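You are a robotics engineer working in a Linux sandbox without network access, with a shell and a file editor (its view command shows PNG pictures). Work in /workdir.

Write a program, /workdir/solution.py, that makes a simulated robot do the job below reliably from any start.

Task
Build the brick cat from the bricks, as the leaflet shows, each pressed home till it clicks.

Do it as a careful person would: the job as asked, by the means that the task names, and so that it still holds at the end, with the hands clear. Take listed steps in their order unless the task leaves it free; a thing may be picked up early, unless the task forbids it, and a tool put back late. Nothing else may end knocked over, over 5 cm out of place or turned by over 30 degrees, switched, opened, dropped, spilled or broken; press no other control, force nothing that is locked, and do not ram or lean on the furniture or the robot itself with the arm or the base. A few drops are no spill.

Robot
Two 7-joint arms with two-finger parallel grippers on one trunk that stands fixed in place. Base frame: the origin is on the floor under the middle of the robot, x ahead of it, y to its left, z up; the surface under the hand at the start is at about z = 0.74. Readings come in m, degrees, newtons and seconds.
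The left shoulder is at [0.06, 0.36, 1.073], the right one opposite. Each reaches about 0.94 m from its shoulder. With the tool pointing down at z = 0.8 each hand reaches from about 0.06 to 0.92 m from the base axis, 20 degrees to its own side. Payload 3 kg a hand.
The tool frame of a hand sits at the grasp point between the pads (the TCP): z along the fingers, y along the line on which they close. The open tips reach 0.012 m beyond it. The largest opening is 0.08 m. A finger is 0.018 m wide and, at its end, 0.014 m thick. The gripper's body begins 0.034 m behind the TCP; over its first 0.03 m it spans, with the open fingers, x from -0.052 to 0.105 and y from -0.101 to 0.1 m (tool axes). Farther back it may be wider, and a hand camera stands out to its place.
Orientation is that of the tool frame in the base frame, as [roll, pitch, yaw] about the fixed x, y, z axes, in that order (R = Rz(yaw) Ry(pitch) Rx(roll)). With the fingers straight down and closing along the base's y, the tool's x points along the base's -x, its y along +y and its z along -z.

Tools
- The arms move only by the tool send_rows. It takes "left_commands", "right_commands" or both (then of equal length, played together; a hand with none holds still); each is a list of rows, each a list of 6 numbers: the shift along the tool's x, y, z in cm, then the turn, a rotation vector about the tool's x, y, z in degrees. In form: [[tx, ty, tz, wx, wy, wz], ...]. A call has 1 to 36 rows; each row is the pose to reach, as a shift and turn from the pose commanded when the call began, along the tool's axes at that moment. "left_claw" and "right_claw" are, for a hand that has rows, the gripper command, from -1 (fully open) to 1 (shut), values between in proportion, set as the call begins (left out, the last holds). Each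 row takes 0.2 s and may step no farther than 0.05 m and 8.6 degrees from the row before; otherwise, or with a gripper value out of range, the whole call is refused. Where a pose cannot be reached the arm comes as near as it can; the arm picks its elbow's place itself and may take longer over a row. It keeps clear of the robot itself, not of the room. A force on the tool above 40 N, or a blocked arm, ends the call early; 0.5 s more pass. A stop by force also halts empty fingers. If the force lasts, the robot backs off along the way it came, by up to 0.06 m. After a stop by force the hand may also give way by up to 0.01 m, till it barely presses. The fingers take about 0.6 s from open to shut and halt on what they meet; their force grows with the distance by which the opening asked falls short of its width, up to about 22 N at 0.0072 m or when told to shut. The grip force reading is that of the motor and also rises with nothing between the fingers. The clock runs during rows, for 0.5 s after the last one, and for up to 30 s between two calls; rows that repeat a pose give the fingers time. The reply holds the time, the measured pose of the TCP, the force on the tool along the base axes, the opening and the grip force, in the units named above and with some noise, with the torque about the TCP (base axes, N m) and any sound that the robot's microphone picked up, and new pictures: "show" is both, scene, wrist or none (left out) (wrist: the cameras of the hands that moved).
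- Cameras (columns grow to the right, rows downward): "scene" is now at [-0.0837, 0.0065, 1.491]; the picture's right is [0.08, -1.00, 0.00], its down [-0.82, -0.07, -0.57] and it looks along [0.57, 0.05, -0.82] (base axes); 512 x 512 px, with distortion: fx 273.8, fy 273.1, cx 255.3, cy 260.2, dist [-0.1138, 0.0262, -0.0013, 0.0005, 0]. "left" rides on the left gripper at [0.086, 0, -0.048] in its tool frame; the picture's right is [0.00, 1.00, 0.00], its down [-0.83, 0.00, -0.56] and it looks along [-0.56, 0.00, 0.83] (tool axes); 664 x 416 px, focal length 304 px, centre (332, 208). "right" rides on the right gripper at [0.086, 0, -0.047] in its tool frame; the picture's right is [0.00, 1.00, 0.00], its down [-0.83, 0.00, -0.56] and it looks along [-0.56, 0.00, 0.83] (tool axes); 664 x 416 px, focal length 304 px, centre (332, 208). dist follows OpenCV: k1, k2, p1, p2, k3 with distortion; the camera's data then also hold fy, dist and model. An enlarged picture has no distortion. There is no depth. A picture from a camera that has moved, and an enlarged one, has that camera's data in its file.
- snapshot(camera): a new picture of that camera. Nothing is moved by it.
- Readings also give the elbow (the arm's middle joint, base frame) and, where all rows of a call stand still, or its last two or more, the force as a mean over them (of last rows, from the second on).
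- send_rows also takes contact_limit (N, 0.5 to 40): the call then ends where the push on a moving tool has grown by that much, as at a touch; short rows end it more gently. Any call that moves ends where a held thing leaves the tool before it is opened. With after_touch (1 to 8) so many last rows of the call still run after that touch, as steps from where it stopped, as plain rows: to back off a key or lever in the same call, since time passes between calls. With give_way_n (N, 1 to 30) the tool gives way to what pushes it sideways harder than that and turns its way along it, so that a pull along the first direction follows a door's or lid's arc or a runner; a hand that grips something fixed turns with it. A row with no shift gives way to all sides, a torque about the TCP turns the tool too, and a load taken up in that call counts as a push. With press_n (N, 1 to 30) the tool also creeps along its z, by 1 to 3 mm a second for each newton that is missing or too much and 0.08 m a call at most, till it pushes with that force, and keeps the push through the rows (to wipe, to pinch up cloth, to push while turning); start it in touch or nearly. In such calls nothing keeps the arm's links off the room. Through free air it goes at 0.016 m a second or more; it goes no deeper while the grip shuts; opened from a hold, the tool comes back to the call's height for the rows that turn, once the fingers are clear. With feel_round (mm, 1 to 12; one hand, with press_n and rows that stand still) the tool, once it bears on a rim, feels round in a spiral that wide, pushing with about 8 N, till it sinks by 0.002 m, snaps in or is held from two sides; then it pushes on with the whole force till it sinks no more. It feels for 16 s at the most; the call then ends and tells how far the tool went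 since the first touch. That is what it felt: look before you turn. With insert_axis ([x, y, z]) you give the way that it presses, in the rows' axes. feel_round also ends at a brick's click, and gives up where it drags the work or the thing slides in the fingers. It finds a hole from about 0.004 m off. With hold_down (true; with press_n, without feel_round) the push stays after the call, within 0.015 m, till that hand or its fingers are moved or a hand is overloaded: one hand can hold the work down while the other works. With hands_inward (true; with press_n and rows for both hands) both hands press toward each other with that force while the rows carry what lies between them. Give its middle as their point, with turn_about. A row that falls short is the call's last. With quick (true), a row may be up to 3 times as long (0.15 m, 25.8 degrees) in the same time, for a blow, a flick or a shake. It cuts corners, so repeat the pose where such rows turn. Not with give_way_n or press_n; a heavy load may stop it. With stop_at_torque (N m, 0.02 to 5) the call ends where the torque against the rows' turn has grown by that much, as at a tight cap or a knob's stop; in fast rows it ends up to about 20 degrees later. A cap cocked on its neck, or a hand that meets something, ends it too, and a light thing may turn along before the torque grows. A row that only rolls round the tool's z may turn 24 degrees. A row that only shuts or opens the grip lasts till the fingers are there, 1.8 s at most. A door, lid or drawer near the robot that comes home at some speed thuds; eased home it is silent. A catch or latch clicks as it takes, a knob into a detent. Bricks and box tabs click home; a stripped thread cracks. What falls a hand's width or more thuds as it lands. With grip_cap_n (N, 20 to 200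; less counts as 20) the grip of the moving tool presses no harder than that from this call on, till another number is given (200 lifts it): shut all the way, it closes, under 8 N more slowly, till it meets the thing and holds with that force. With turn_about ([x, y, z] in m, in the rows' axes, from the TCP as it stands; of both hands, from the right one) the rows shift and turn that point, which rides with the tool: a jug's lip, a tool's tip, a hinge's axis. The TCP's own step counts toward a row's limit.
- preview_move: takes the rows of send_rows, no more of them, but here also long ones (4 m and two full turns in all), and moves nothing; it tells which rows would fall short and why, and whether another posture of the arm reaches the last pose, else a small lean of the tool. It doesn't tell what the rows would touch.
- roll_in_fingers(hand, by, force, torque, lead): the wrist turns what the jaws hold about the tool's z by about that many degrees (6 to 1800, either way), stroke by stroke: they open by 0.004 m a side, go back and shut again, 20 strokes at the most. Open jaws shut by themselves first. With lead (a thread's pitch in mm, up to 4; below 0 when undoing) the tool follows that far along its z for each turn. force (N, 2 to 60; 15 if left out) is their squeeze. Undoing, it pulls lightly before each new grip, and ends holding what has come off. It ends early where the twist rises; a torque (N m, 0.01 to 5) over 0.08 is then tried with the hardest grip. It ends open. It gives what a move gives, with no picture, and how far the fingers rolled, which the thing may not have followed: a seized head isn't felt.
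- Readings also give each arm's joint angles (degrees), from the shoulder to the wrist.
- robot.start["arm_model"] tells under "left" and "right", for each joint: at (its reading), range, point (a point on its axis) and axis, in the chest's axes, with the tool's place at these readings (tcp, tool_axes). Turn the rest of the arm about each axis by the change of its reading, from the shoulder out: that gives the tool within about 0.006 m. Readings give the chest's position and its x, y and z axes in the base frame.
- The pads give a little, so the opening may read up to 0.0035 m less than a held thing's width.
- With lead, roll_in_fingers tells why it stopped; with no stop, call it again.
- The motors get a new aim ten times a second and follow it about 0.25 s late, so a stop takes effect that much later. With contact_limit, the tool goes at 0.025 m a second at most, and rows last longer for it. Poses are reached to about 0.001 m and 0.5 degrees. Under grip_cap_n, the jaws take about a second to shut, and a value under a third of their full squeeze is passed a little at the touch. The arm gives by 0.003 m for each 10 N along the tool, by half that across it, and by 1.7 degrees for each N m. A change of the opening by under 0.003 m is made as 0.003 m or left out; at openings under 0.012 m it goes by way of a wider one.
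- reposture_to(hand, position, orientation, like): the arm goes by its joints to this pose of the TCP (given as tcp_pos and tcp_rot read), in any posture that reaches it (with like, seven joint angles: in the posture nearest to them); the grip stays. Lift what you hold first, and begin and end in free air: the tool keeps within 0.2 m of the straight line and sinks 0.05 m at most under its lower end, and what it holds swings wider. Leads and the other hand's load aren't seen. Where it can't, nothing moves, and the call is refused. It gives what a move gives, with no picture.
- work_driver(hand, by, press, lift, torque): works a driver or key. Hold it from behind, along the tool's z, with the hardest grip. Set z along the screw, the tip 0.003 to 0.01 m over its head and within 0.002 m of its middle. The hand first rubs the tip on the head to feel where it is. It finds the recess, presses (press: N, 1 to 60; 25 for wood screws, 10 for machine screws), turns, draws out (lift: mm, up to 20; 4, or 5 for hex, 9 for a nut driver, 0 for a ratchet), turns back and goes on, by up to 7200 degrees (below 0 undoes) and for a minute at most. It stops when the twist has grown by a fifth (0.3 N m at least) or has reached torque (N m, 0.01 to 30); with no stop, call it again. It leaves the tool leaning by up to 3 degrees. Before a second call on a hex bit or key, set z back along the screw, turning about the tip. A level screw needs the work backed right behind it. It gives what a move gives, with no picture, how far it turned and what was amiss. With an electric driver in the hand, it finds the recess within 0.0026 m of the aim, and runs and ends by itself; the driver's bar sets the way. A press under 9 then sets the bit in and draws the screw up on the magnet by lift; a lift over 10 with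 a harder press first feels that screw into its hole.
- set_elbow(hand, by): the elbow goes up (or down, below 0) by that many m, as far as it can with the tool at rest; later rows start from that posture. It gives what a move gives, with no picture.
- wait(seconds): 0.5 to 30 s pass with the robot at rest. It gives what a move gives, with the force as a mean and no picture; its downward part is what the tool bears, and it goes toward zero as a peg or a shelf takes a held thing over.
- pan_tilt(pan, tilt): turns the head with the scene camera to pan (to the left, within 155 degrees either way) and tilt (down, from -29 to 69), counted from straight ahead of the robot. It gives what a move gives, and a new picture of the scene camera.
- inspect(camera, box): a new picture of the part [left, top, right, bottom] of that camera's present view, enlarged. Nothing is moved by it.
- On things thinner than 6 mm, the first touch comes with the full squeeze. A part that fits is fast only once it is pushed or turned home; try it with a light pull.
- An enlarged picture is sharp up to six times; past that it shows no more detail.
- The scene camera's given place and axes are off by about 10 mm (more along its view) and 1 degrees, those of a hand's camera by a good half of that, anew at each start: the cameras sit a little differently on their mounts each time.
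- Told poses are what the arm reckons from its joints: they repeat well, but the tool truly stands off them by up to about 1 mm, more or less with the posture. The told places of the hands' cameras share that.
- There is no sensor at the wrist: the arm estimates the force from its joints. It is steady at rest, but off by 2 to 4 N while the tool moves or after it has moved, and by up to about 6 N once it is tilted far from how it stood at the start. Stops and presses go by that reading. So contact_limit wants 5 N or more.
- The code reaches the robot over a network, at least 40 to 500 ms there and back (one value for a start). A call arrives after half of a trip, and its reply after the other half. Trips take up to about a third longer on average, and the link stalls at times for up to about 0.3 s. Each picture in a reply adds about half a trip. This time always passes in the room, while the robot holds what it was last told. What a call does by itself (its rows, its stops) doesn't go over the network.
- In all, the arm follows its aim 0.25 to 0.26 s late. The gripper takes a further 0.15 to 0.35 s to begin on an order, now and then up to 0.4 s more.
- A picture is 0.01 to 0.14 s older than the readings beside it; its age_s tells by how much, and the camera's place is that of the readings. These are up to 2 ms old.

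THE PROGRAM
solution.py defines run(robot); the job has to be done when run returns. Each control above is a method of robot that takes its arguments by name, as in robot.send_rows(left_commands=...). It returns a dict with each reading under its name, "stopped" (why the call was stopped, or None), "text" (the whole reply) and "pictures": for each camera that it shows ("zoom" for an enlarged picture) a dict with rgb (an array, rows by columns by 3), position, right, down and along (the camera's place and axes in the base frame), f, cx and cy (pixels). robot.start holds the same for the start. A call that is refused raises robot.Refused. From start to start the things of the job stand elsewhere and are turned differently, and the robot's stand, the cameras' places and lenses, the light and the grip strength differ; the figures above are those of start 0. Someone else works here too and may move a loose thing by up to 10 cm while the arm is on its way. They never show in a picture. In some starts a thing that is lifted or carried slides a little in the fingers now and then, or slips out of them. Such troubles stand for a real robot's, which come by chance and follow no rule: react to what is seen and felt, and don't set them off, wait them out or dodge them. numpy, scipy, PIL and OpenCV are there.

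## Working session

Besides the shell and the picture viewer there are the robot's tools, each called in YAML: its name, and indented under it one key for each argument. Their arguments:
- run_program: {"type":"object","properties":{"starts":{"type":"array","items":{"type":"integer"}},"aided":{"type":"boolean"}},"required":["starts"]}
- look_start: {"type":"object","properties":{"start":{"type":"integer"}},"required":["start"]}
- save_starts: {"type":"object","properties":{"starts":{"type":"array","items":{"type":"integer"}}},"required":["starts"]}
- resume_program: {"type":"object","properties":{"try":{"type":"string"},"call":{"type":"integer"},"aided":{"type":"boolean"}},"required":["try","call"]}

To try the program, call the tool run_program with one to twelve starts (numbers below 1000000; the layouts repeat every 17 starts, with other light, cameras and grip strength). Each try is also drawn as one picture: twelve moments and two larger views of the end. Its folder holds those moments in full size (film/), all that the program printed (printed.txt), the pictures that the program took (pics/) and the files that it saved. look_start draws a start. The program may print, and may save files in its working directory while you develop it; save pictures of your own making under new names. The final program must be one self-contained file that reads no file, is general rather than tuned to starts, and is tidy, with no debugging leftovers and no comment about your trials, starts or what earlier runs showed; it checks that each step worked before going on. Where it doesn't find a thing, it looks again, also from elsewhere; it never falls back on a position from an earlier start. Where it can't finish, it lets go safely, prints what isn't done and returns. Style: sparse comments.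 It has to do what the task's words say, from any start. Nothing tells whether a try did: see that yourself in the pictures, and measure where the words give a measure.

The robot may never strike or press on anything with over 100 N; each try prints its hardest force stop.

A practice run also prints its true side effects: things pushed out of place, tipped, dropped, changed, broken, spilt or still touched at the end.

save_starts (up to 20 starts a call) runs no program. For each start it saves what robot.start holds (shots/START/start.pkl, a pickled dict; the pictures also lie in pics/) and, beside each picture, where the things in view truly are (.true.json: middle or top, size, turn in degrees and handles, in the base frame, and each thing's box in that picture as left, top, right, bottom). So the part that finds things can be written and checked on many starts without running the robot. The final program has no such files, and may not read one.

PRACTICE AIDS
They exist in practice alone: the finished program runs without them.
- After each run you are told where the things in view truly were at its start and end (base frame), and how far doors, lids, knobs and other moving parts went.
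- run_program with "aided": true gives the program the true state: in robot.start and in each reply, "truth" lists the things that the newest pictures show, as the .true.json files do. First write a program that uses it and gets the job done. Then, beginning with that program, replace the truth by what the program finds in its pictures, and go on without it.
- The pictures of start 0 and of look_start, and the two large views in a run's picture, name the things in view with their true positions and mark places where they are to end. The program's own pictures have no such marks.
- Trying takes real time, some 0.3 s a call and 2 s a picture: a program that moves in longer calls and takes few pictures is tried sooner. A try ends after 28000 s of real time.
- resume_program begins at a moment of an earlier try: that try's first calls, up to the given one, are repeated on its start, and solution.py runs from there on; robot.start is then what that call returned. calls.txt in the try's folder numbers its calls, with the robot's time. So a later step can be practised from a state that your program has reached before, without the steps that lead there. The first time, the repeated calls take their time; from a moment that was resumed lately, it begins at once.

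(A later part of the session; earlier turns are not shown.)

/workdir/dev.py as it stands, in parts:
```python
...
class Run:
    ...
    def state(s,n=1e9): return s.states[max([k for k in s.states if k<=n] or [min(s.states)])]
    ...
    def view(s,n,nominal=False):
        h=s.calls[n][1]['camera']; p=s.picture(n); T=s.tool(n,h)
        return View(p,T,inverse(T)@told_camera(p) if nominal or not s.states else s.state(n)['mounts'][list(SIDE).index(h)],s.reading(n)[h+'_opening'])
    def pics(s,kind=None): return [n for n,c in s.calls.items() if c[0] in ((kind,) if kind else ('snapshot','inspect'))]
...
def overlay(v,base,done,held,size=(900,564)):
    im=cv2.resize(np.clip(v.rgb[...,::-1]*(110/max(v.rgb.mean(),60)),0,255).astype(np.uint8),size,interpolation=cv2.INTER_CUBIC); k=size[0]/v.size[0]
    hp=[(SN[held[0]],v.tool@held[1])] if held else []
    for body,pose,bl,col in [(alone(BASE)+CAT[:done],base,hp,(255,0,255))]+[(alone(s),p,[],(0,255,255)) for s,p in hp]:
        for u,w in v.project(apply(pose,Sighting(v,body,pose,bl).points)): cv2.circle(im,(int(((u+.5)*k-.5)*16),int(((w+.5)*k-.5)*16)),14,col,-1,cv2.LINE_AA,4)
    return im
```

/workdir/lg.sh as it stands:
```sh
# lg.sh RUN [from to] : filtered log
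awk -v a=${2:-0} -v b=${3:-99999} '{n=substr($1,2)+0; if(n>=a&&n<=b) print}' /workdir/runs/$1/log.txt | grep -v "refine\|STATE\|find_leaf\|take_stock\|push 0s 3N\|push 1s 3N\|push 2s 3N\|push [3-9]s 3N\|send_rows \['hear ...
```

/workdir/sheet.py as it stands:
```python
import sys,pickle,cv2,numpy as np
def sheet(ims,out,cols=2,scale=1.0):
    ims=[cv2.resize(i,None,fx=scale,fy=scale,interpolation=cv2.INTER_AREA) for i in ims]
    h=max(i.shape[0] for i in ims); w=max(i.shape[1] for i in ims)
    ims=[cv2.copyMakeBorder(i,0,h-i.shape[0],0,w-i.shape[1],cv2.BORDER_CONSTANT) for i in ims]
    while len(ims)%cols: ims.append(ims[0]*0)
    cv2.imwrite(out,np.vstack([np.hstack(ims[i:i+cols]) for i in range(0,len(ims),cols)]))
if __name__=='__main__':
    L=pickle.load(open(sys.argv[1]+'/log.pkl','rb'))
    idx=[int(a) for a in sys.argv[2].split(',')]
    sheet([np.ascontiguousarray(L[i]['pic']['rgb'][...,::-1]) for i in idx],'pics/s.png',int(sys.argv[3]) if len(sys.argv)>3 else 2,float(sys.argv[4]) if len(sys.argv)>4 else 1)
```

```bash
cd /workdir; cat src/f_plan.py src/g_table.py; cat exp/tail.py exp/watch.py exp/full.py exp/probe.py; cat dev.py ps.py
```

```text
# ---------------------------------------------------------------- planning grips

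GAPE, RELEASE = 10 * MM, 6 * MM


class Room:
    """What stands on the table, as points for a hand to keep clear of. Things are (shape, pose)."""

    def __init__(self, table, things):
        self.table = table
        self.points = np.vstack([np.zeros((0, 3))] + [apply(at, shape.skin) for shape, at in things])

    def near(self, pose, radius):
        return apply(inverse(pose), self.points[((self.points[:, :2] - pose[:2, 3]) ** 2).sum(axis=1) < radius ** 2])

    def clearance(self, tool, opening, load=None):
        """The gap round the fingers and their load; the hand's body is given 5 mm more."""
        points = self.near(tool, 0.2)
        body = min(min(solid.distance(points).min(initial=1), apply(tool, solid.corners)[:, 2].min() - self.table)
                   for solid in HAND)
        points = points[np.abs(points).max(axis=1) < 0.08]
        gaps = [solid.distance(points).min(initial=1) for solid in finger_solids(opening)]
        if load:
            gaps.append(load.shape.hull.distance(apply(inverse(load.pose), points)).min(initial=1))
        return min(body - 5 * MM, *gaps)

    def gap(self, shape, pose):
        return shape.hull.distance(self.near(pose, 0.13)).min(initial=1)


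@dataclass(eq=False)
class Grip:
    """The tool's pose in a part's frame before the fingers close, and once the part has turned to fit them."""
    tool: np.ndarray
    closed: np.ndarray
    width: float
    opening: float
    cost: float


def make_grip(shape, heading, offset, tips, pitch=0, roll=0, twist=0):
    along, across = shape.size[:2][::-1 if heading % 180 else 1]
    opening = across + GAPE if not twist else (across + GAPE + 0.018 * np.sin(np.radians(abs(twist)))) / np.cos(np.radians(twist))
    axes = tool_axes(twist, pitch) @ rotation((roll, 0, 0))
    lowest = min((solid.corners @ axes[2]).min() for solid in finger_solids(min(opening, FULL_OPENING)))
    place = (offset - 5 * MM * np.cos(np.radians(heading)) * shape.sloped, 0, tips - lowest)
    tool, closed = (flat(0, 0, 0, heading) @ frame(place, each) for each in (axes, tool_axes(0, pitch)))
    pads = apply(tool, [(0, side * across / 2, TIP) for side in (-1, 1)])[:, 2].max()
    if opening <= FULL_OPENING and abs(place[0]) <= along / 2 - 3 * MM - abs(twist) * 0.3 * MM and pads < 0.8 * shape.height:
        cost = abs(offset) / (4 * MM) + tips / (5 * MM) + across / 0.05 + 0.3 * abs(pitch) + 0.8 * abs(roll) + 0.3 * abs(twist)
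        return Grip(tool, closed, across, opening, cost)


@functools.cache
def grips(shape, slanted=False):
    """The ways to hold a part, best first. Slanted ones reach farther but only serve to shift it."""
    headings = (0, 180) if shape.sloped else (0, 90, 180, 270)
    tips = (1 * MM,) if shape.height < BRICK else (3 * MM,) if slanted else (3 * MM, 8 * MM)
    offsets = MM * (spread_of((48, 6 if shape.size[0] < 0.05 else 12)) if slanted else spread_of((8, 4)))[:, 0]
    slants = [(0, -8, 8, -15, 15, -22, -28), (0, -7, 7, -13, 13), (0, -20, 20, -42, 42)] * slanted
    made = (make_grip(shape, *choice) for choice in itertools.product(headings, offsets, tips, *slants))
    return sorted(filter(None, made), key=lambda grip: grip.cost)


def strain(arm, room, tool, opening):
    """How awkward a pose is for the arm: infinite if it is out of reach or the hand would touch something."""
    slack = arm.slack(tool)
    if slack < 0 or (gap := room.clearance(tool, opening)) < 1.2 * MM:
        return np.inf
    off_side = max(0, -arm.side * tool[1, 3]) / 0.05
    return 4 * max(0, 1 - slack / 0.025) + 6 * max(0, 1 - gap / (5 * MM)) + off_side


@dataclass(eq=False)
class Plan:
    cost: float
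    arm: Arm
    grip: Grip
    goal: np.ndarray


def plan_move(arms, piece, goals, room, slanted=False):
    """The best hand, grip and goal for taking a piece to one of the goals; or None."""
    best = Plan(np.inf, None, None, None)
    for grip, arm in itertools.product(grips(piece.shape, slanted), arms):
        if grip.cost >= best.cost:
            break
        pick = piece.pose @ grip.tool
        cost = grip.cost + strain(arm, room, pick, grip.opening)
        for goal in goals if cost < best.cost else ():
            put = goal @ grip.closed
            swing = abs(arm.coordinates(put)[5] - arm.coordinates(pick)[5]) / 120
            total = cost + swing + strain(arm, room, put, grip.width + RELEASE)
            if total < best.cost:
                best = Plan(total, arm, grip, goal)
    return best if best.arm else None


def turns_of(shape, pose):
    return [pose @ flat(0, 0, 0, turn) for turn in range(0, 360, shape.period)]


# ---------------------------------------------------------------- keeping track of the table

TABLE_HEIGHT = 0.74
# Lookouts are camera places with the tool's heading and lean; y and heading are mirrored for the right hand.
LOOKOUTS = [(0.59, 0.17, 1.0, 0, -14), (0.69, 0.2, 1.0, 0, -8), (0.66, 0.04, 0.96, 0, -8), (0.6, 0.33, 0.96, 0, -12),
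            (0.72, 0.3, 0.94, 0, 0), (0.54, 0.06, 0.96, 0, -14), (0.68, 0.24, 0.98, -70, -10), (0.66, 0.06, 1.0, 60, -10)]
CALIBRATION_VIEWS = [(40, 0, 0.17), (-25, 20, 0.2), (-90, 0, 0.15), (-140, 0, 0.17)]


def fit_mount(cameras, plates, table, table_sigma):
    """The camera's offset from its told mount that makes all views of the plate agree."""
    rough = cameras[0] @ plates[0]

    def plate(x):
        return flat(*rough[:2, 3] + x[6:8] * MM, table + x[8] * MM, yaw_of(rough) + x[9])

    def misfits(x):
        gaps = [inverse(plate(x)) @ camera @ nudge(x[:6]) @ seen for camera, seen in zip(cameras, plates)]
        return np.r_[np.ravel([np.r_[gap[:3, 3] / MM / 0.4, turn_of(gap) / 0.15] for gap in gaps]),
                     x[:3] / 10, x[3:6], x[8] / table_sigma]

    result = least_squares(misfits, np.zeros(10))
    return nudge(result.x[:6]), plate(result.x), np.abs(result.fun).max()


class Bench:
    """The table as far as it is known, and the arms' ways over it."""

    def __init__(self, robot):
        self.arms = [Arm(robot, name) for name in SIDE]
        self.table = TABLE_HEIGHT
        self.base = self.leaflet = None
        self.calibrated = False
        self.done = 0
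        self.loose = []

    def cat(self, steps=None):
        return alone(BASE) + CAT[:self.done if steps is None else steps]

    def fixtures(self, base=None, steps=None):
        base = self.base if base is None else base
        built = [(shape, base @ at) for shape, at in self.cat(steps)] if base is not None else []
        return built + [(LEAFLET, self.leaflet)] * (self.leaflet is not None)

    def things(self, but=None):
        things = self.fixtures() + [(piece.shape, piece.pose) for piece in self.loose if piece is not but]
        return things[1:] if but and but.shape is BASE else things

    def room(self, but=None):
        return Room(self.table, self.things(but))

    def travel(self, arm, goal, opening=None):
        """Takes a hand and its load to the goal by the lowest clear way; the other hand makes room first."""
        for other in self.arms:
            if other is not arm and goal is not arm.home and norm(other.tool[:3, 3] - other.home[:3, 3]) > 0.02:
                self.travel(other, other.home)
        room, width = self.room(), max(opening or 0, arm.opening)
        ends = [arm.tool, goal]
        for rise, back in sorted(itertools.product(np.arange(0, 0.2, 0.015), (0, 0.06)), key=sum):
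            height = max(end[2, 3] for end in ends) + rise
            high = [shifted(end, (0, 0, height - end[2, 3])) for end in ends]
            if back:
                high[1:1] = [shifted(end, (-back, 0, 0)) for end in high]
            poses = [high[0]] + [pose for leg in itertools.pairwise(high) for pose in arm.between(*leg, 0.015, 6)]
            if all(room.clearance(pose, width, arm.held) > 8 * MM for pose in poses):
                way = [pose for last, pose in itertools.pairwise([arm.tool, *high, goal]) if not np.allclose(last, pose)]
                return arm.go(*way or [goal], step=0.03 if arm.held else 0.04, opening=opening)
        raise Trouble("there is no clear way for the hand")

    def lookouts(self, count=None):
        """Takes the hands to their lookouts in turn, the two main ones of each first."""
        turns = [(arm, lookout) for part in (LOOKOUTS[:2], LOOKOUTS[2:count]) for arm in self.arms for lookout in part]
        for arm, (x, y, z, heading, lean) in turns:
            pose = arm.facing(np.array([x, y * arm.side, z]), heading * arm.side, lean, 0)
            if arm.slack(pose) > 0 and self.room().clearance(pose, FULL_OPENING) > 0.015:
                self.travel(arm, pose, FULL_OPENING)
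                yield arm, arm.look()

    def get_bearings(self):
        """Finds the leaflet and the base plate roughly, then measures how the cameras really sit."""
        views = []
        for arm in self.arms:
            self.travel(arm, arm.facing(np.array([0.55, 0.12 * arm.side, 1.04]), 0, 0, 0), FULL_OPENING)
            views.append(arm.look())
        self.leaflet = find_leaflet(views, self.table)[0]
        for view in itertools.chain(views, (view for _, view in self.lookouts())):
            if (pose := find_base(view, self.cat(), self.table, deep=18)) is not None:
                self.base = flat(*pose[:2, 3], self.table, yaw_of(pose))
                break
        else:
            raise Trouble("the base plate is not to be seen")
        for arm, table_sigma in zip(self.arms[::-1], (4, 1)):
            self.calibrate(arm, table_sigma)
        for arm, view in zip(self.arms, views):
            view.camera = view.tool @ arm.mount
        self.leaflet = find_leaflet(views, self.table)[0]
        self.calibrated = True

    def calibrate(self, arm, table_sigma):
        for attempt in range(3):
            cameras, plates = [], []
            for heading, lean, distance in CALIBRATION_VIEWS:
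                for nearer in np.arange(0.01, 0.1, 0.015):
                    aim = self.base[:3, 3] - nearer * rotation((0, 0, arm.bearing(self.base[:3, 3])))[:, 0]
                    pose = arm.facing(aim, (heading + 10 * attempt) * arm.side, lean, distance)
                    if arm.slack(pose) > 15 * MM and self.room().clearance(pose, FULL_OPENING) > 0.025:
                        break
                else:
                    continue
                self.travel(arm, pose)
                view = arm.look()
                if (plate := find_base(view, self.cat(), self.table, deep=18, last=self.base)) is not None:
                    plate, _ = refine([view], self.cat(), plate, (), (5, 5, 5, 2, 2, 2))
                    self.base = flat(*plate[:2, 3], self.table, yaw_of(plate))
                    cameras.append(view.camera)
                    plates.append(inverse(view.camera) @ plate)
            if len(plates) > 2:
                offset, plate, misfit = fit_mount(cameras, plates, self.table, table_sigma)
                if misfit < 4:
                    arm.mount, self.base, self.table = arm.mount @ offset, plate, plate[2, 3]
                    return
        raise Trouble(f"the {arm.name} camera's views of the base plate do not agree")

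    def wanted(self):
        return [shape for shape, _ in CAT[self.done:]]

    def missing(self):
        return [shape for shape in set(self.wanted())
                if sum(piece.shape is shape for piece in self.loose) < self.wanted().count(shape)]

    def take_stock(self, arm, view, region=WORK_AREA):
        """Brings the list of loose parts up to date with a view; what is new is checked on an enlarged picture."""
        fixtures, shapes = self.fixtures(), [shape for shape in LOOSE_SHAPES if shape in self.wanted()]
        for piece in [piece for piece in self.loose if in_full_view(view, piece, fixtures)]:
            piece.pose, score, _ = settle(view, alone(piece.shape), piece.pose, self.things(piece))
            if score < 0.27:
                self.loose.remove(piece)
        for piece in find_pieces(view, shapes, self.table, region, fixtures):
            if in_full_view(view, piece, fixtures) and not any(piece.matches(other) for other in self.loose):
                reach = piece.shape.size[:2].max() / 2 + 0.025
                close = arm.zoom(view, piece.place + spread_of((reach, reach), (reach, reach), (0, 1)) + 0.01 * UP)
                around = [(middle - reach, middle + reach) for middle in piece.place[:2]]
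                for found in find_pieces(close, shapes, self.table, around, fixtures, [piece]):
                    if found.overlaps(piece) and found.score > 0.36:
                        self.loose = [other for other in self.loose if not other.overlaps(found)] + [found]

    def survey(self):
        """Looks over the table until every part that is still wanted has been seen."""
        for arm, view in self.lookouts():
            self.take_stock(arm, view)
            if not self.missing():
                return


import pickle, time, traceback, os
np.set_printoptions(precision=2, suppress=True, linewidth=200)
class Proxy:
    def __init__(s, robot, n=0):
        s._r, s.start, s.Refused, s.n, s.log = robot, robot.start, robot.Refused, n, {}
        s.log[n] = ('start', {}, s.strip(robot.start))
    def strip(s, r):
        r = dict(r); r['pictures'] = {k: {a: b for a, b in p.items() if a != 'rgb'} for k, p in (r.get('pictures') or {}).items()}; return r
    def __getattr__(s, name):
        def call(**kw):
            r = getattr(s._r, name)(**kw); s.n += 1; s.log[s.n] = (name, kw, s.strip(r))
            extra = [l for l in r['text'].split('\n') if l.startswith(('heard', 'stopped', 'the ')) or 'reach' in l or 'short' in l]
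            if extra: say(s, name, extra)
            return r
        return call
LOG = []
def say(p, *a):
    LOG.append(f'[{p.n}] ' + ' '.join(str(x) for x in a))
def pp(P): return f'({P[0,3]*1e3:.1f},{P[1,3]*1e3:.1f},{P[2,3]*1e3:.1f}|{yaw_of(P):.1f})'
def six(P): return np.r_[P[:3, 3] / MM, turn_of(P)]
def state(b):
    return dict(table=b.table, base=b.base, leaflet=b.leaflet, done=b.done, loose=[(p.shape.name, p.pose, p.score) for p in b.loose],
                mounts=[a.mount for a in b.arms], clicks=[a.clicks for a in b.arms], widths=[a.width for a in b.arms], held=[a.held and (a.held.shape.name, a.held.pose) for a in b.arms])
def restore(b, d):
    S = {s.name: s for s in LOOSE_SHAPES + [BASE]}
    b.table, b.base, b.leaflet, b.done = d['table'], d['base'], d['leaflet'], d['done']
    b.loose = [Piece(S[n], P, sc) for n, P, sc in d['loose']]
    b.calibrated = True
    for a, c, w in zip(b.arms, d.get('clicks', (d['done'], 0)), d.get('widths', (0, 0))): a.clicks, a.width = c, w
    for a, m, h in zip(b.arms, d['mounts'], d['held']): a.mount = m; a.held = h and Piece(S[h[0]], h[1])
STATES = {}
def watch(p, owner, name, show):
    f = getattr(owner, name) if owner else globals()[name]
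    def g(*a, **k):
        t = time.time()
        try: r = f(*a, **k)
        except Trouble as e:
            say(p, name, 'TROUBLE', e); raise
        m = show(r, *a)
        if m is not None: say(p, name, f'{time.time()-t:.0f}s', m)
        return r
    if owner: setattr(owner, name, g)
    else: globals()[name] = g
def harness(robot, job, n=0):
    p = Proxy(robot, n); t = time.time()
    try: job(p)
    except BaseException: say(p, traceback.format_exc()); print(traceback.format_exc()[-900:])
    finally:
        say(p, f'real {time.time()-t:.0f}s cpu {time.process_time():.0f}s')
        pickle.dump(dict(calls=p.log, states=STATES), open('log.pkl', 'wb')); open('log.txt', 'w').write('\n'.join(LOG) + '\n')
def watch_all(p):
    watch(p, None, 'find_leaflet', lambda r, *a: f'{pp(r[0] @ flat(0,.0965,0))} {r[1]:.2f}')
    watch(p, None, 'find_base', lambda r, *a: 'None' if r is None else pp(r))
    watch(p, None, 'fit_mount', lambda r, *a: f'{six(r[0])} {pp(r[1])} {r[2]:.2f}')
    watch(p, None, 'refine', lambda r, v, b, *a: f'{b[0][0].name} x{len(b)} {r[1]:.2f}')
    watch(p, Bench, 'take_stock', lambda r, b, *a: f'{len(b.loose)} {[s.name for s in b.missing()][:3]}')
    watch(p, Bench, 'survey', lambda r, b: '; '.join(f'{q.shape.name} {pp(q.pose)} {q.score:.2f}' for q in b.loose))
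    watch(p, Builder, 'pick', lambda r, b, arm, q, g: f'{arm.name} {q.shape.name} {pp(q.pose)} grip {g.tool[:3,3]/MM} {arm.coordinates(q.pose@g.tool)[3:]} op {arm.opening} held {arm.held.pose[:3,3]/MM}')
    watch(p, Builder, 'watch_held', lambda r, b, arm: f'{arm.held.pose[:3,3]/MM} {turn_of(arm.tool@arm.held.pose@flat(0,0,0,-yaw_of(arm.tool@arm.held.pose)))[:2]} yaw {wrap(yaw_of(arm.held.pose),90):.2f}')
    watch(p, Builder, 'watch_base', lambda r, b, arm, *v: f'{pp(r)} {turn_of(r@flat(0,0,0,-yaw_of(r)))[:2]}')
    watch(p, Builder, 'set_down', lambda r, b, arm, g: pp(g))
    watch(p, Builder, 'shift_base', lambda r, b, g: pp(g))
    def keep(r, b, *a): STATES[p.n] = state(b); return f'STATE done {b.done}'
    for n in ('prepare', 'add_next'): watch(p, Builder, n, keep)
    watch(p, Builder, 'get_bearings', keep); watch(p, Builder, 'pick', keep)
    H = {}
    def sighted(r, b, arm, at): H['home'] = r[0]; STATES[p.n] = dict(state(b), home=r[0], at=at, arm=arm.name); return f'home {pp(r[0])} caught {r[1]} slack {arm.slack(r[0])*1e3:.0f} heading {arm.coordinates(r[0])[5]:.0f}'
    watch(p, Builder, 'sight', sighted)
    off = lambda arm: (arm.tool - H.get('home', arm.tool))[:3, 3] / MM
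    watch(p, Arm, 'hover', lambda r, arm, g: f'aim {(g - H["home"])[:2, 3] / MM} {off(arm)} {turn_of(inverse(H["home"]) @ arm.tool)} F {arm.force}')
    watch(p, Arm, 'push', lambda r, arm, f: f'{f:.0f}N {off(arm)} F {arm.force} {p.log[p.n][2].get("heard", "")}')
    watch(p, Arm, 'rock', lambda r, arm, f: f'{off(arm)} {p.log[p.n][2].get("heard", "")}'); watch(p, Builder, 'firm_up', lambda r, b: f'open {b.open_joints()}')
    watch(p, Builder, 'work', lambda r, b: 'finished')
real_run = run
def run(robot):
    def job(p):
        if 'WATCHED' not in globals(): globals()['WATCHED'] = 1; watch_all(p)
        real_run(p)
    harness(robot, job)
def resume(robot, name):
    d = pickle.load(open(f'/workdir/runs/{name}/log.pkl', 'rb')); t = robot.start['time_s']
    n = min((k for k in d['calls'] if 'time_s' in d['calls'][k][2]), key=lambda k: abs(d['calls'][k][2]['time_s'] - t))
    return n, d['states'][max(k for k in d['states'] if k <= n)]
def run(robot):
    n, st = resume(robot, '018_start39')
    def job(p):
        b = Builder(p); restore(b, st); arm = b.arms[list(SIDE).index(st['arm'])]; home = st['home']; arm.width = arm.opening
        def tell(tag, r): say(p, tag, (arm.tool - home)[:3, 3] / MM, turn_of(arm.tool @ tool_axes(arm.coordinates(arm.tool)[5]).T if 0 else inverse(frame((0,0,0),tool_axes(arm.coordinates(home)[5]))) @ arm.tool), arm.force, r[arm.name + '_torque'], r.get('heard', ''))
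        tell('start', robot.start); say(p, 'held', arm.held.pose[:3, 3] / MM, turn_of(arm.held.pose @ inverse(frame((0,0,0),rotation((180,0,0))@rotation((0,0,round(yaw_of(rotation((180,0,0))@arm.held.pose[:3,:3])/90)*90))))))
        about = arm.held.pose[:3, 3].tolist()
        for w in ((0, 1), (0, 1), (0, -1), (0, -1), (0, -1), (0, -1), (0, 1), (0, 1), (1, 0), (1, 0), (-1, 0), (-1, 0), (-1, 0), (-1, 0), (1, 0), (1, 0)):
            tell(w, arm.send([[0, 0, 0, *w, 0]] * 4, press_n=8, turn_about=about))
        arm.ease_off(); say(p, arm.heard); b.let_go(arm); say(p, arm.heard)
        print('\n'.join(l for l in LOG if 'send_rows' not in l))
    harness(robot, job, n)
import pickle,glob,sys,time,json,os
exec(''.join(open(f).read() for f in sorted(glob.glob('/workdir/src/*.py'))))
from sheet import sheet
np.set_printoptions(precision=2,suppress=True,linewidth=170)
def pp(P): return f'({P[0,3]*1e3:.1f},{P[1,3]*1e3:.1f},{P[2,3]*1e3:.1f}|{yaw_of(P):.1f})'
SN={s.name:s for s in LOOSE_SHAPES+[BASE]}
def draw(view,items,k=1,gain=1.0):
    im=cv2.resize(np.clip(view.rgb[...,::-1]*gain,0,255).astype(np.uint8),None,fx=k,fy=k,interpolation=cv2.INTER_CUBIC)
    for j,(s,pose) in enumerate(items):
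        for u,v in view.project(apply(pose,s.points)): cv2.circle(im,(int(((u+.5)*k-.5)*16),int(((v+.5)*k-.5)*16)),12,[(255,0,255),(0,255,255),(255,255,0)][j%3],-1,cv2.LINE_AA,4)
    return im
def wire(im,view,solids,at,col=(0,255,0)):
    for s in solids:
        for a,b in s.edges(): cv2.line(im,*[tuple(int(q) for q in view.project(apply(at,z))) for z in (a,b)],col)
class Run:
    def __init__(s,name):
        s.dir=glob.glob(f'/workdir/runs/{name}')[0]; d=pickle.load(open(s.dir+'/log.pkl','rb')); s.calls,s.states=d['calls'],d['states']; s.first=min(s.calls)
    def state(s,n=1e9): return s.states[max([k for k in s.states if k<=n] or [min(s.states)])]
    def reading(s,n):
        while 'left_tcp_pos' not in s.calls[n][2]: n-=1
        return s.calls[n][2]
    def tool(s,n,h): r=s.reading(n); return frame(r[h+'_tcp_pos'],Rotation.from_euler('xyz',r[h+'_tcp_rot'],degrees=True).as_matrix())
    def picture(s,n):
        (k,p),=s.calls[n][2]['pictures'].items(); fs=sorted(glob.glob(s.dir+'/pics/*.png'),key=lambda f:int(os.path.basename(f).split('_')[0])); f=fs[s.pics().index(n)-len(s.pics())]; assert k in os.path.basename(f)
        return dict(p,rgb=cv2.imread(f)[...,::-1])
    def view(s,n,nominal=False):
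        h=s.calls[n][1]['camera']; p=s.picture(n); T=s.tool(n,h)
        return View(p,T,inverse(T)@told_camera(p) if nominal or not s.states else s.state(n)['mounts'][list(SIDE).index(h)],s.reading(n)[h+'_opening'])
    def pics(s,kind=None): return [n for n,c in s.calls.items() if c[0] in ((kind,) if kind else ('snapshot','inspect'))]
SH={'green base plate':BASE,'white two-by-two brick':WHITE_2X2,'white one-by-two brick':WHITE_1X2,'orange two-by-six brick':ORANGE_2X6,'orange two-by-four brick':ORANGE_2X4,'orange two-by-three brick':ORANGE_2X3,'red two-by-two building plate':RED_PLATE,'brown one-by-two brick':BROWN_1X2,'brown one-by-two sloped brick':BROWN_SLOPE,'pink one-by-two building tile':PINK_TILE}
def layout(s,z=.74):
    T={}
    for c in ('scene','left','right'):
        for t in json.load(open(f'/workdir/shots/{s%17}/pics/000_{c}.true.json'))['things']: T[t['name'],tuple(t['centre'])]=t
    lf=json.load(open('/workdir/leaflets.json'))[str(s%17)]
    return [Piece(SH[t['name']],flat(*t['centre'][:2],z,t['yaw'])) for t in T.values() if t['name'] in SH], flat(lf[0],lf[1],z,lf[2])@flat(0,-.0965,0)
def overlay(v,base,done,held,size=(900,564)):
    im=cv2.resize(np.clip(v.rgb[...,::-1]*(110/max(v.rgb.mean(),60)),0,255).astype(np.uint8),size,interpolation=cv2.INTER_CUBIC); k=size[0]/v.size[0]
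    hp=[(SN[held[0]],v.tool@held[1])] if held else []
    for body,pose,bl,col in [(alone(BASE)+CAT[:done],base,hp,(255,0,255))]+[(alone(s),p,[],(0,255,255)) for s,p in hp]:
        for u,w in v.project(apply(pose,Sighting(v,body,pose,bl).points)): cv2.circle(im,(int(((u+.5)*k-.5)*16),int(((w+.5)*k-.5)*16)),14,col,-1,cv2.LINE_AA,4)
    return im
import sys,re,glob
for f in sorted(sum((glob.glob(f'/workdir/runs/{a}/log.txt') for a in sys.argv[1:]),[])):
    print('==',f.split('/')[-2]); line=''
    nums=lambda s:[float(x) for x in re.findall(r'-?\d+\.?\d*(?:e-?\d+)?',s)]
    for l in open(f):
        w=l.split(); n=w[0] if w else ''
        if len(w)<3: continue
        if w[1]=='pick' and 'STATE' not in l and 'TROUBLE' not in l:
            if line: print(line)
            h=nums(l.split('held')[1]); line=f"{n} {w[3][0]} {' '.join(w[4:6])[:12]:12s}"
        elif w[1]=='watch_held' and 'TROUBLE' not in l:
            v=nums(l[l.index('[',3):]); line+=f' d({v[0]-h[0]:.1f},{v[2]-h[2]:.1f}) t({v[3]:.1f},{v[4]:.1f})'
        elif w[1]=='rock': line+=' rock'+'C'*('click' in l)
        elif w[1]=='firm_up': line+=' FIRM '+w[-1]
        elif w[1]=='sight' and 'caught True' in l: line+=' CAUGHT'
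        elif w[1]=='hover': line+=' |'
        elif w[1]=='push' and w[3]!='3N':
            v=nums(l[l.index('[',3):]); line+=(f' ({v[0]:.1f},{v[1]:.1f})' if w[3]=='7N' else '')+f" {w[3]}:{v[2]:.1f}"+'C'*('click' in l)+'P'*('pop' in l)
        elif w[1]=='work' and 'TROUBLE' in l: line+=' !! '+' '.join(w[3:])
        elif w[1]=='send_rows' and ('thud' in l or 'pop' in l or 'passed its limit' in l): line+=' <'+','.join(x for x in ('thud','pop','limit') if x in l)+'>'
    print(line[:400])
```

```bash
cd /workdir; python ps.py '020_*' | grep -i "==\|slop\|tile\|FIRM\|!!"; cat start0/pics/000_scene.json | head -c 1500; ls runs
```

```text
== 020_start103
[96] l brown sloped
[108] l white 2x2    d(-0.2,-0.3) t(0.0,-0.3) | (0.9,-0.2) 7N:3.1 14N:0.2C !! the white 2x2 brick has moved
[150] l white 2x2    !! the left hand was held up on its way
[348] r pink tile    d(-0.6,-0.3) t(-0.0,-0.1) | (0.8,0.5) 7N:3.9 9N:0.6 11N:-0.7C
[368] l brown sloped d(-0.2,0.1) t(-0.0,0.0) | (0.7,-0.4) 7N:-0.7C
[385] l brown sloped d(-0.7,0.3) t(-0.2,0.1) | (0.7,-0.3) 7N:4.1 9N:-0.4C
== 020_start104
[86] l brown sloped
[98] l brown sloped
[312] r pink tile    d(-0.5,0.1) t(-0.2,-0.4) | (0.2,0.2) 7N:1.5 9N:-0.4C
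[333] l brown sloped d(-0.4,0.2) t(-0.1,0.1) | (0.6,0.3) 7N:-0.2C
[350] l brown sloped d(-0.2,0.1) t(0.1,0.1) | (0.6,-0.6) 7N:1.9 9N:0.3 11N:0.2 rockC
== 020_start106
[66] r pink tile   
[79] l brown sloped
[304] r pink tile    d(-0.8,0.4) t(0.2,0.3) | (0.6,0.1) 7N:-0.1C
[322] l brown sloped d(-0.8,-0.1) t(0.4,-0.1) | (0.8,-0.4) 7N:3.8 9N:3.7 d(-0.7,-0.1) t(0.1,0.3) | (1.2,-0.3) 7N:3.5 <pop> 9N:3.2P d(-0.7,-0.2) t(-0.1,0.2) | (1.3,-0.1) 7N:3.1 9N:3.0 d(-0.7,-0.1) t(0.1,-0.1) | (0.5,0.3) 7N:3.2 9N:3.1 d(-0.7,-0.1) t(0.1,-0.1) | (1.2,0.4) 7N:3.1 9N:3.0 d(-0.7,-0.1) t(-0.0,0.4) | (0.8,0.4) 7N:2.2 9N:1.7 11N:1.6 <pop> <pop> rock d(-0.7,-0.1) t(-0.1,-0.2) | (0.5,0.8) 7N:3.7 9N:3.7 d(-0.9,-0.1) t(0.1,-0.0) | (-0.2,-0.1) 7N:4.0 9N:4.0 d(-0.7,-0.1) t(0.0,0.0) | (-0.9,-0.0) 7N:4.0 9N:3.9 d(-0.7,-0.2) t(0.4,0.4) !! the brown sloped brick does not go onto its studs
[417] r brown sloped d(0.2,0.3) t(0.1,0.2) | (0.2,-0.5) 7N:3.3 9N:3.2 d(0.8,0.0) t(-0.4,-0.4) CAUGHT (4.3,-2.9) 7N:1.6 12N:1.3 14N:1.2 rock (-1.1,1.1) 7N:15.3 11N:15.2 (-31.3,-30.9) 7N:-17.8 11N:-20.3 (-24.1,-1.5) 7N:-1.7C 17N:-3.1C (-11.5,66.1) 7N:-11.2 11N:-11.3 FIRM 2
[478] l brown sloped d(-0.5,0.2) t(0.1,0.1) | (0.3,-0.1) 7N:6.4 9N:4.2C <thud>
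== 020_start108
[260] r pink tile    d(0.2,-1.6) t(0.2,0.3) | (1.0,-0.0) 7N:-0.3C
[278] l brown sloped d(0.8,0.4) t(-4.1,2.6) | (0.8,-0.3) 7N:4.6 9N:4.6 d(0.5,0.6) t(0.2,-0.0) | (0.3,-0.3) 7N:4.2 9N:4.0 d(0.6,0.5) t(0.2,-0.0) | (0.2,-0.1) 7N:3.6 9N:3.4 d(0.6,0.5) t(-0.3,-0.0) | (0.4,0.4) 7N:4.0 <pop> 9N:3.9P d(0.7,0.4) t(0.2,0.0) | (0.1,0.4) 7N:3.9 9N:3.8 d(0.7,0.4) t(0.1,-0.0) | (-0.9,-0.4) 7N:3.6 9N:3.4 d(0.7,0.4) t(0.1,-0.0) | (-1.3,-0.9) 7N:3.5 9N:3.4 d(0.6,0.4) t(0.1,-0.0) | (-1.0,-1.0) 7N:2.8 9N:2.6 d(0.9,0.2) t(0.1,-0.0) | (-0.6,-0.5) 7N:4.5 9N:4.5 d(0.6,0.5) t(-0.2,0.0) !! the brown sloped brick does not go onto its studs
[361] r brown sloped d(1.5,-1.0) t(-2.0,1.4) | (0.8,0.3) 7N:3.6 9N:3.4 d(1.3,-0.9) t(-0.0,0.0) | (1.1,-0.2) 7N:4.9 9N:4.8 d(1.1,-0.9) t(0.1,-0.0) CAUGHT (2.9,-0.6) 7N:3.1 <pop> 12N:3.0P 14N:3.0 rock (1.0,1.2) 7N:14.6 11N:14.4 (-39.8,-14.1) 7N:-21.5C 11N:-22.3 (-19.6,10.0) 7N:-4.4 17N:-5.6C (20.6,65.2) 7N:-12.9 11N:-13.0 FIRM 1 !! the brown sloped brick has moved
[436] l brown sloped d(1.6,0.1) t(-4.1,2.9) | (-0.3,-0.3) 7N:0.7 9N:0.6 11N:0.5 rock d(2.0,-0.0) t(0.0,0.1) CAUGHT (-0.6,-5.1) 7N:-3.3 12N:-3.5 14N:-3.5 rock (2.6,-1.2) 7N:9.0 11N:8.7C (43.9,-28.3) 7N:12.1 11N:11.9 (3.7,-45.4) 7N:-26.2 11N:-26.3 (19.6,-21.9) 7N:-9.4 17N:-9.5 (59.4,36.7) 7N:-16.8 11N:-16.9 FIRM 1
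== 020_start110
 !! the white 2x2 brick has moved
[100] l brown sloped
[319] r pink tile    d(-1.1,0.0) t(0.2,0.1) | (0.3,0.4) 7N:3.6 9N:3.5 d(-0.5,-0.3) t(-0.3,0.3) | (0.6,0.4) 7N:-0.1C
[343] r brown sloped d(0.1,-0.2) t(-0.0,0.2) | (0.1,0.3) 7N:-0.2C
[361] l brown sloped d(-0.6,0.0) t(0.1,0.1) | (0.0,-0.3) 7N:2.0 9N:-0.4C
== 020_start112
[84] l brown sloped
[97] l brown sloped
[185] l white 2x2    d(0.6,-0.5) t(0.2,0.1) | (0.7,-0.5) 7N:3.0 14N:-0.4C !! the red 2x2 plate is no longer where it was
[319] r pink tile    d(2.5,-0.2) t(22.8,-2.7) !! the pink tile cannot be set on as it is held !! the pink tile cannot be reached !! the pink tile cannot be reached !! the pink tile cannot be reached !! the pink tile cannot be reached !! the pink tile cannot be reached !! the pink tile cannot be reached !! the pink tile cannot be reached
== 020_start114
[283] r pink tile    d(-2.2,0.9) t(-0.0,0.0) | (0.2,-0.3) 7N:-0.3C
[300] r brown sloped d(-2.8,-2.7) t(-16.4,-11.8) | (-0.6,0.6) 7N:7.0 9N:7.0 d(-2.5,-1.3) t(9.8,7.9) | (0.7,0.1) 7N:-1.3 9N:-1.3 11N:-1.4 rockC
[332] l brown sloped d(-0.2,-0.0) t(0.2,0.1) | (0.5,-0.6) 7N:0.1C
== 020_start118
[112] l white 2x2    d(-0.3,-0.1) t(-0.1,-0.4) | (0.1,-0.3) 7N:3.1 14N:0.2C !! the orange 2x6 brick has moved !! the orange 2x6 brick is no longer where it was
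[306] l pink tile    d(-0.3,0.2) t(-0.1,0.0) | (0.9,-0.4) 7N:-0.0C
[323] l brown sloped d(-0.9,0.5) t(-0.1,0.0) | (0.8,-0.7) 7N:4.0 9N:4.0 d(-0.6,0.3) t(-0.1,0.0) | (0.3,0.2) 7N:-0.3C
[348] l brown sloped d(-0.2,0.2) t(0.0,-0.2) | (0.3,-0.6) 7N:0.2C
{"position": [-0.0837, 0.0065, 1.491], "right": [0.0792, -0.9969, 0.0], "down": [-0.8181, -0.065, -0.5714], "along": [0.5696, 0.0452, -0.8207], "f": 273.8, "cx": 255.3, "cy": 260.2, "fy": 273.1, "dist": [-0.1138, 0.0262, -0.0013, 0.0005, 0], "model": "radial", "age_s": 0.121}002_start1
003_start0
003_start1
003_start2
004_start1
005_start5
006_start5
008_start17
009_start10
009_start11
009_start33
009_start35
009_start8
010_start11
010_start33
010_start35
011_start13
011_start35
012_start0
012_start14
012_start8
012_start9
013_start17
013_start5
014_start5
015_start5
016_start5
017_start5
018_start17
018_start3
018_start39
018_start7
019_start39
020_start103
020_start104
020_start106
020_start108
020_start110
020_start112
020_start114
020_start118
fake0
```

View /workdir/start0/pics/000_scene.png

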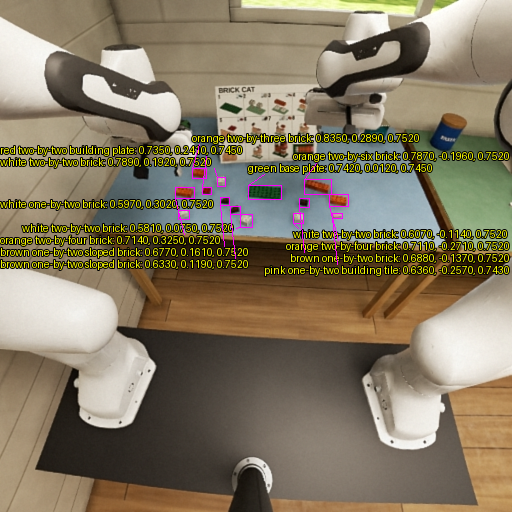

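```bash
cd /workdir; sh lg.sh 020_start106 300 365; python - <<'E'
from dev import *
r=Run('020_start106'); print([n for n in r.pics() if 320<n<400])
E
```

```text
[301] send_rows ["stopped in row 8 (right hand): the force on the tool changed by as much as was asked; the commanded pose now lies on the row's line, as far along as the
[304] pick 16s right pink tile (619.9,-140.4,739.7|115.4) grip [0. 4. 13.] [0. -0. 25.43] op 0.0309 held [-4.32 0. 12.81]
[307] watch_held 2s [-5.15 -0.05 13.25] [0.24 0.27] yaw 0.00
[307] watch_base 0s (703.6,-16.0,740.1|-98.2) [-0.01 0.02]
[307] sight 3s home (694.9,-75.6,842.3|-98.2) caught False slack 104 heading 82
[310] hover 2s aim [0. 0.] [-0.14 0.09 5.55] [0.31 0.2 0.06] F [0. 0.2 1.3]
[311] push 4s 7N [0.56 0.09 -0.05] F [-2.6 0.8 7.5] click
[322] pick 15s left brown sloped brick (701.3,119.7,739.7|62.0) grip [-5. 0. 20.] [0. -0. 61.97] op 0.015 held [-5.17 0. 20.59]
[325] watch_held 2s [-5.98 -0.23 20.51] [0.4 -0.05] yaw -0.00
[325] watch_base 0s (704.2,-16.1,739.7|-98.1) [-0. 0.]
[325] sight 2s home (724.5,-45.3,869.0|81.9) caught False slack 21 heading -98
[328] hover 2s aim [0. 0.] [-0.39 0.29 6.06] [0.3 -0.19 0.04] F [0.6 -0.3 -0.3]
[329] push 5s 7N [0.81 -0.41 3.76] F [-0.2 1.4 6.8] 
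[330] push 4s 9N [0.61 -0.41 3.66] F [0.3 0.2 10.1] 
[334] watch_held 2s [-5.9 -0.23 20.49] [0.15 0.29] yaw -0.00
[334] watch_base 0s (704.2,-15.0,740.2|-96.9) [0.01 0.03]
[334] sight 2s home (725.1,-44.5,869.1|83.1) caught False slack 21 heading -97
[335] hover 3s aim [0. 0.3] [0.42 0.26 6.96] [0.28 0.1 0.15] F [0.1 -2.1 1.6]
[336] push 5s 7N [1.22 -0.34 3.46] F [-0.8 1. 6.6] 
[337] send_rows ['heard: pop']
[337] push 3s 9N [1.22 -0.24 3.16] F [0.7 -0.9 9.3] pop
[341] watch_held 2s [-5.83 -0.21 20.43] [-0.07 0.22] yaw -0.00
[341] watch_base 0s (704.1,-15.4,740.1|-97.2) [0.01 0.03]
[341] sight 2s home (724.9,-44.8,869.1|82.8) caught False slack 21 heading -97
[342] hover 2s aim [0. 0.3] [0.51 0.27 7.23] [-0.12 0.01 0.2 ] F [-1.1 -1.7 -0.6]
[343] push 4s 7N [1.31 -0.13 3.13] F [-0.6 1.3 6.5] 
[344] push 3s 9N [1.21 0.07 3.03] F [-0.4 -0.3 9.3] 
[348] watch_held 2s [-5.9 -0.21 20.49] [0.1 -0.11] yaw -0.00
[348] watch_base 0s (703.9,-15.4,739.9|-97.4) [0.01 0.03]
[348] sight 2s home (724.6,-44.8,869.0|82.6) caught False slack 22 heading -97
[349] hover 2s aim [0. 0.3] [-0.26 0.7 6.3 ] [-0.12 -0. -0.05] F [-0.3 -2. -0.5]
[350] push 5s 7N [0.54 0.3 3.2 ] F [-0.1 -0.4 6.9] 
[351] push 4s 9N [0.84 0.3 3.1 ] F [0.7 -2.1 9.3] 
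[355] watch_held 2s [-5.88 -0.22 20.51] [0.1 -0.11] yaw -0.00
[355] watch_base 0s (704.1,-15.6,739.6|-97.5) [0.02 0.03]
[355] sight 2s home (724.8,-44.7,869.0|82.5) caught False slack 21 heading -97
[358] hover 7s aim [-0.3 0.3] [0.41 0.78 5.72] [0.38 -0.11 -0.06] F [-0.3 0.1 0.1]
[359] push 5s 7N [1.21 0.38 3.12] F [-0.1 1.5 8. ] 
[360] push 5s 9N [1.11 0.38 3.02] F [-0.1 0.2 9.4] 
[364] watch_held 2s [-5.89 -0.22 20.51] [-0.04 0.42] yaw -0.00
[364] watch_base 0s (704.7,-15.7,742.0|-97.2) [0. 0.01]
[364] sight 2s home (725.2,-46.8,869.8|82.8) caught False slack 20 heading -97
[365] hover 2s aim [-0.3 0.3] [-0.06 0.37 5.99] [-0.11 0.01 0.16] F [-0.2 -0.6 -0.9]
[324, 325, 333, 334, 340, 341, 347, 348, 354, 355, 363, 364, 378, 379, 385, 386, 394, 395]
```

```bash
cd /workdir; python - <<'E'
from dev import *
r=Run('020_start106')
ims=[]
for n in (324,325,333,334):
    v=r.view(n); st=r.state(n+1 if n in (324,333) else n)
    ims.append(overlay(v,st['base'],st['done'],st['held'][0]))
cv2.imwrite('/tmp/a.png',np.vstack([np.hstack(ims[:2]),np.hstack(ims[2:])]))
E
```

```text
(no output)
```

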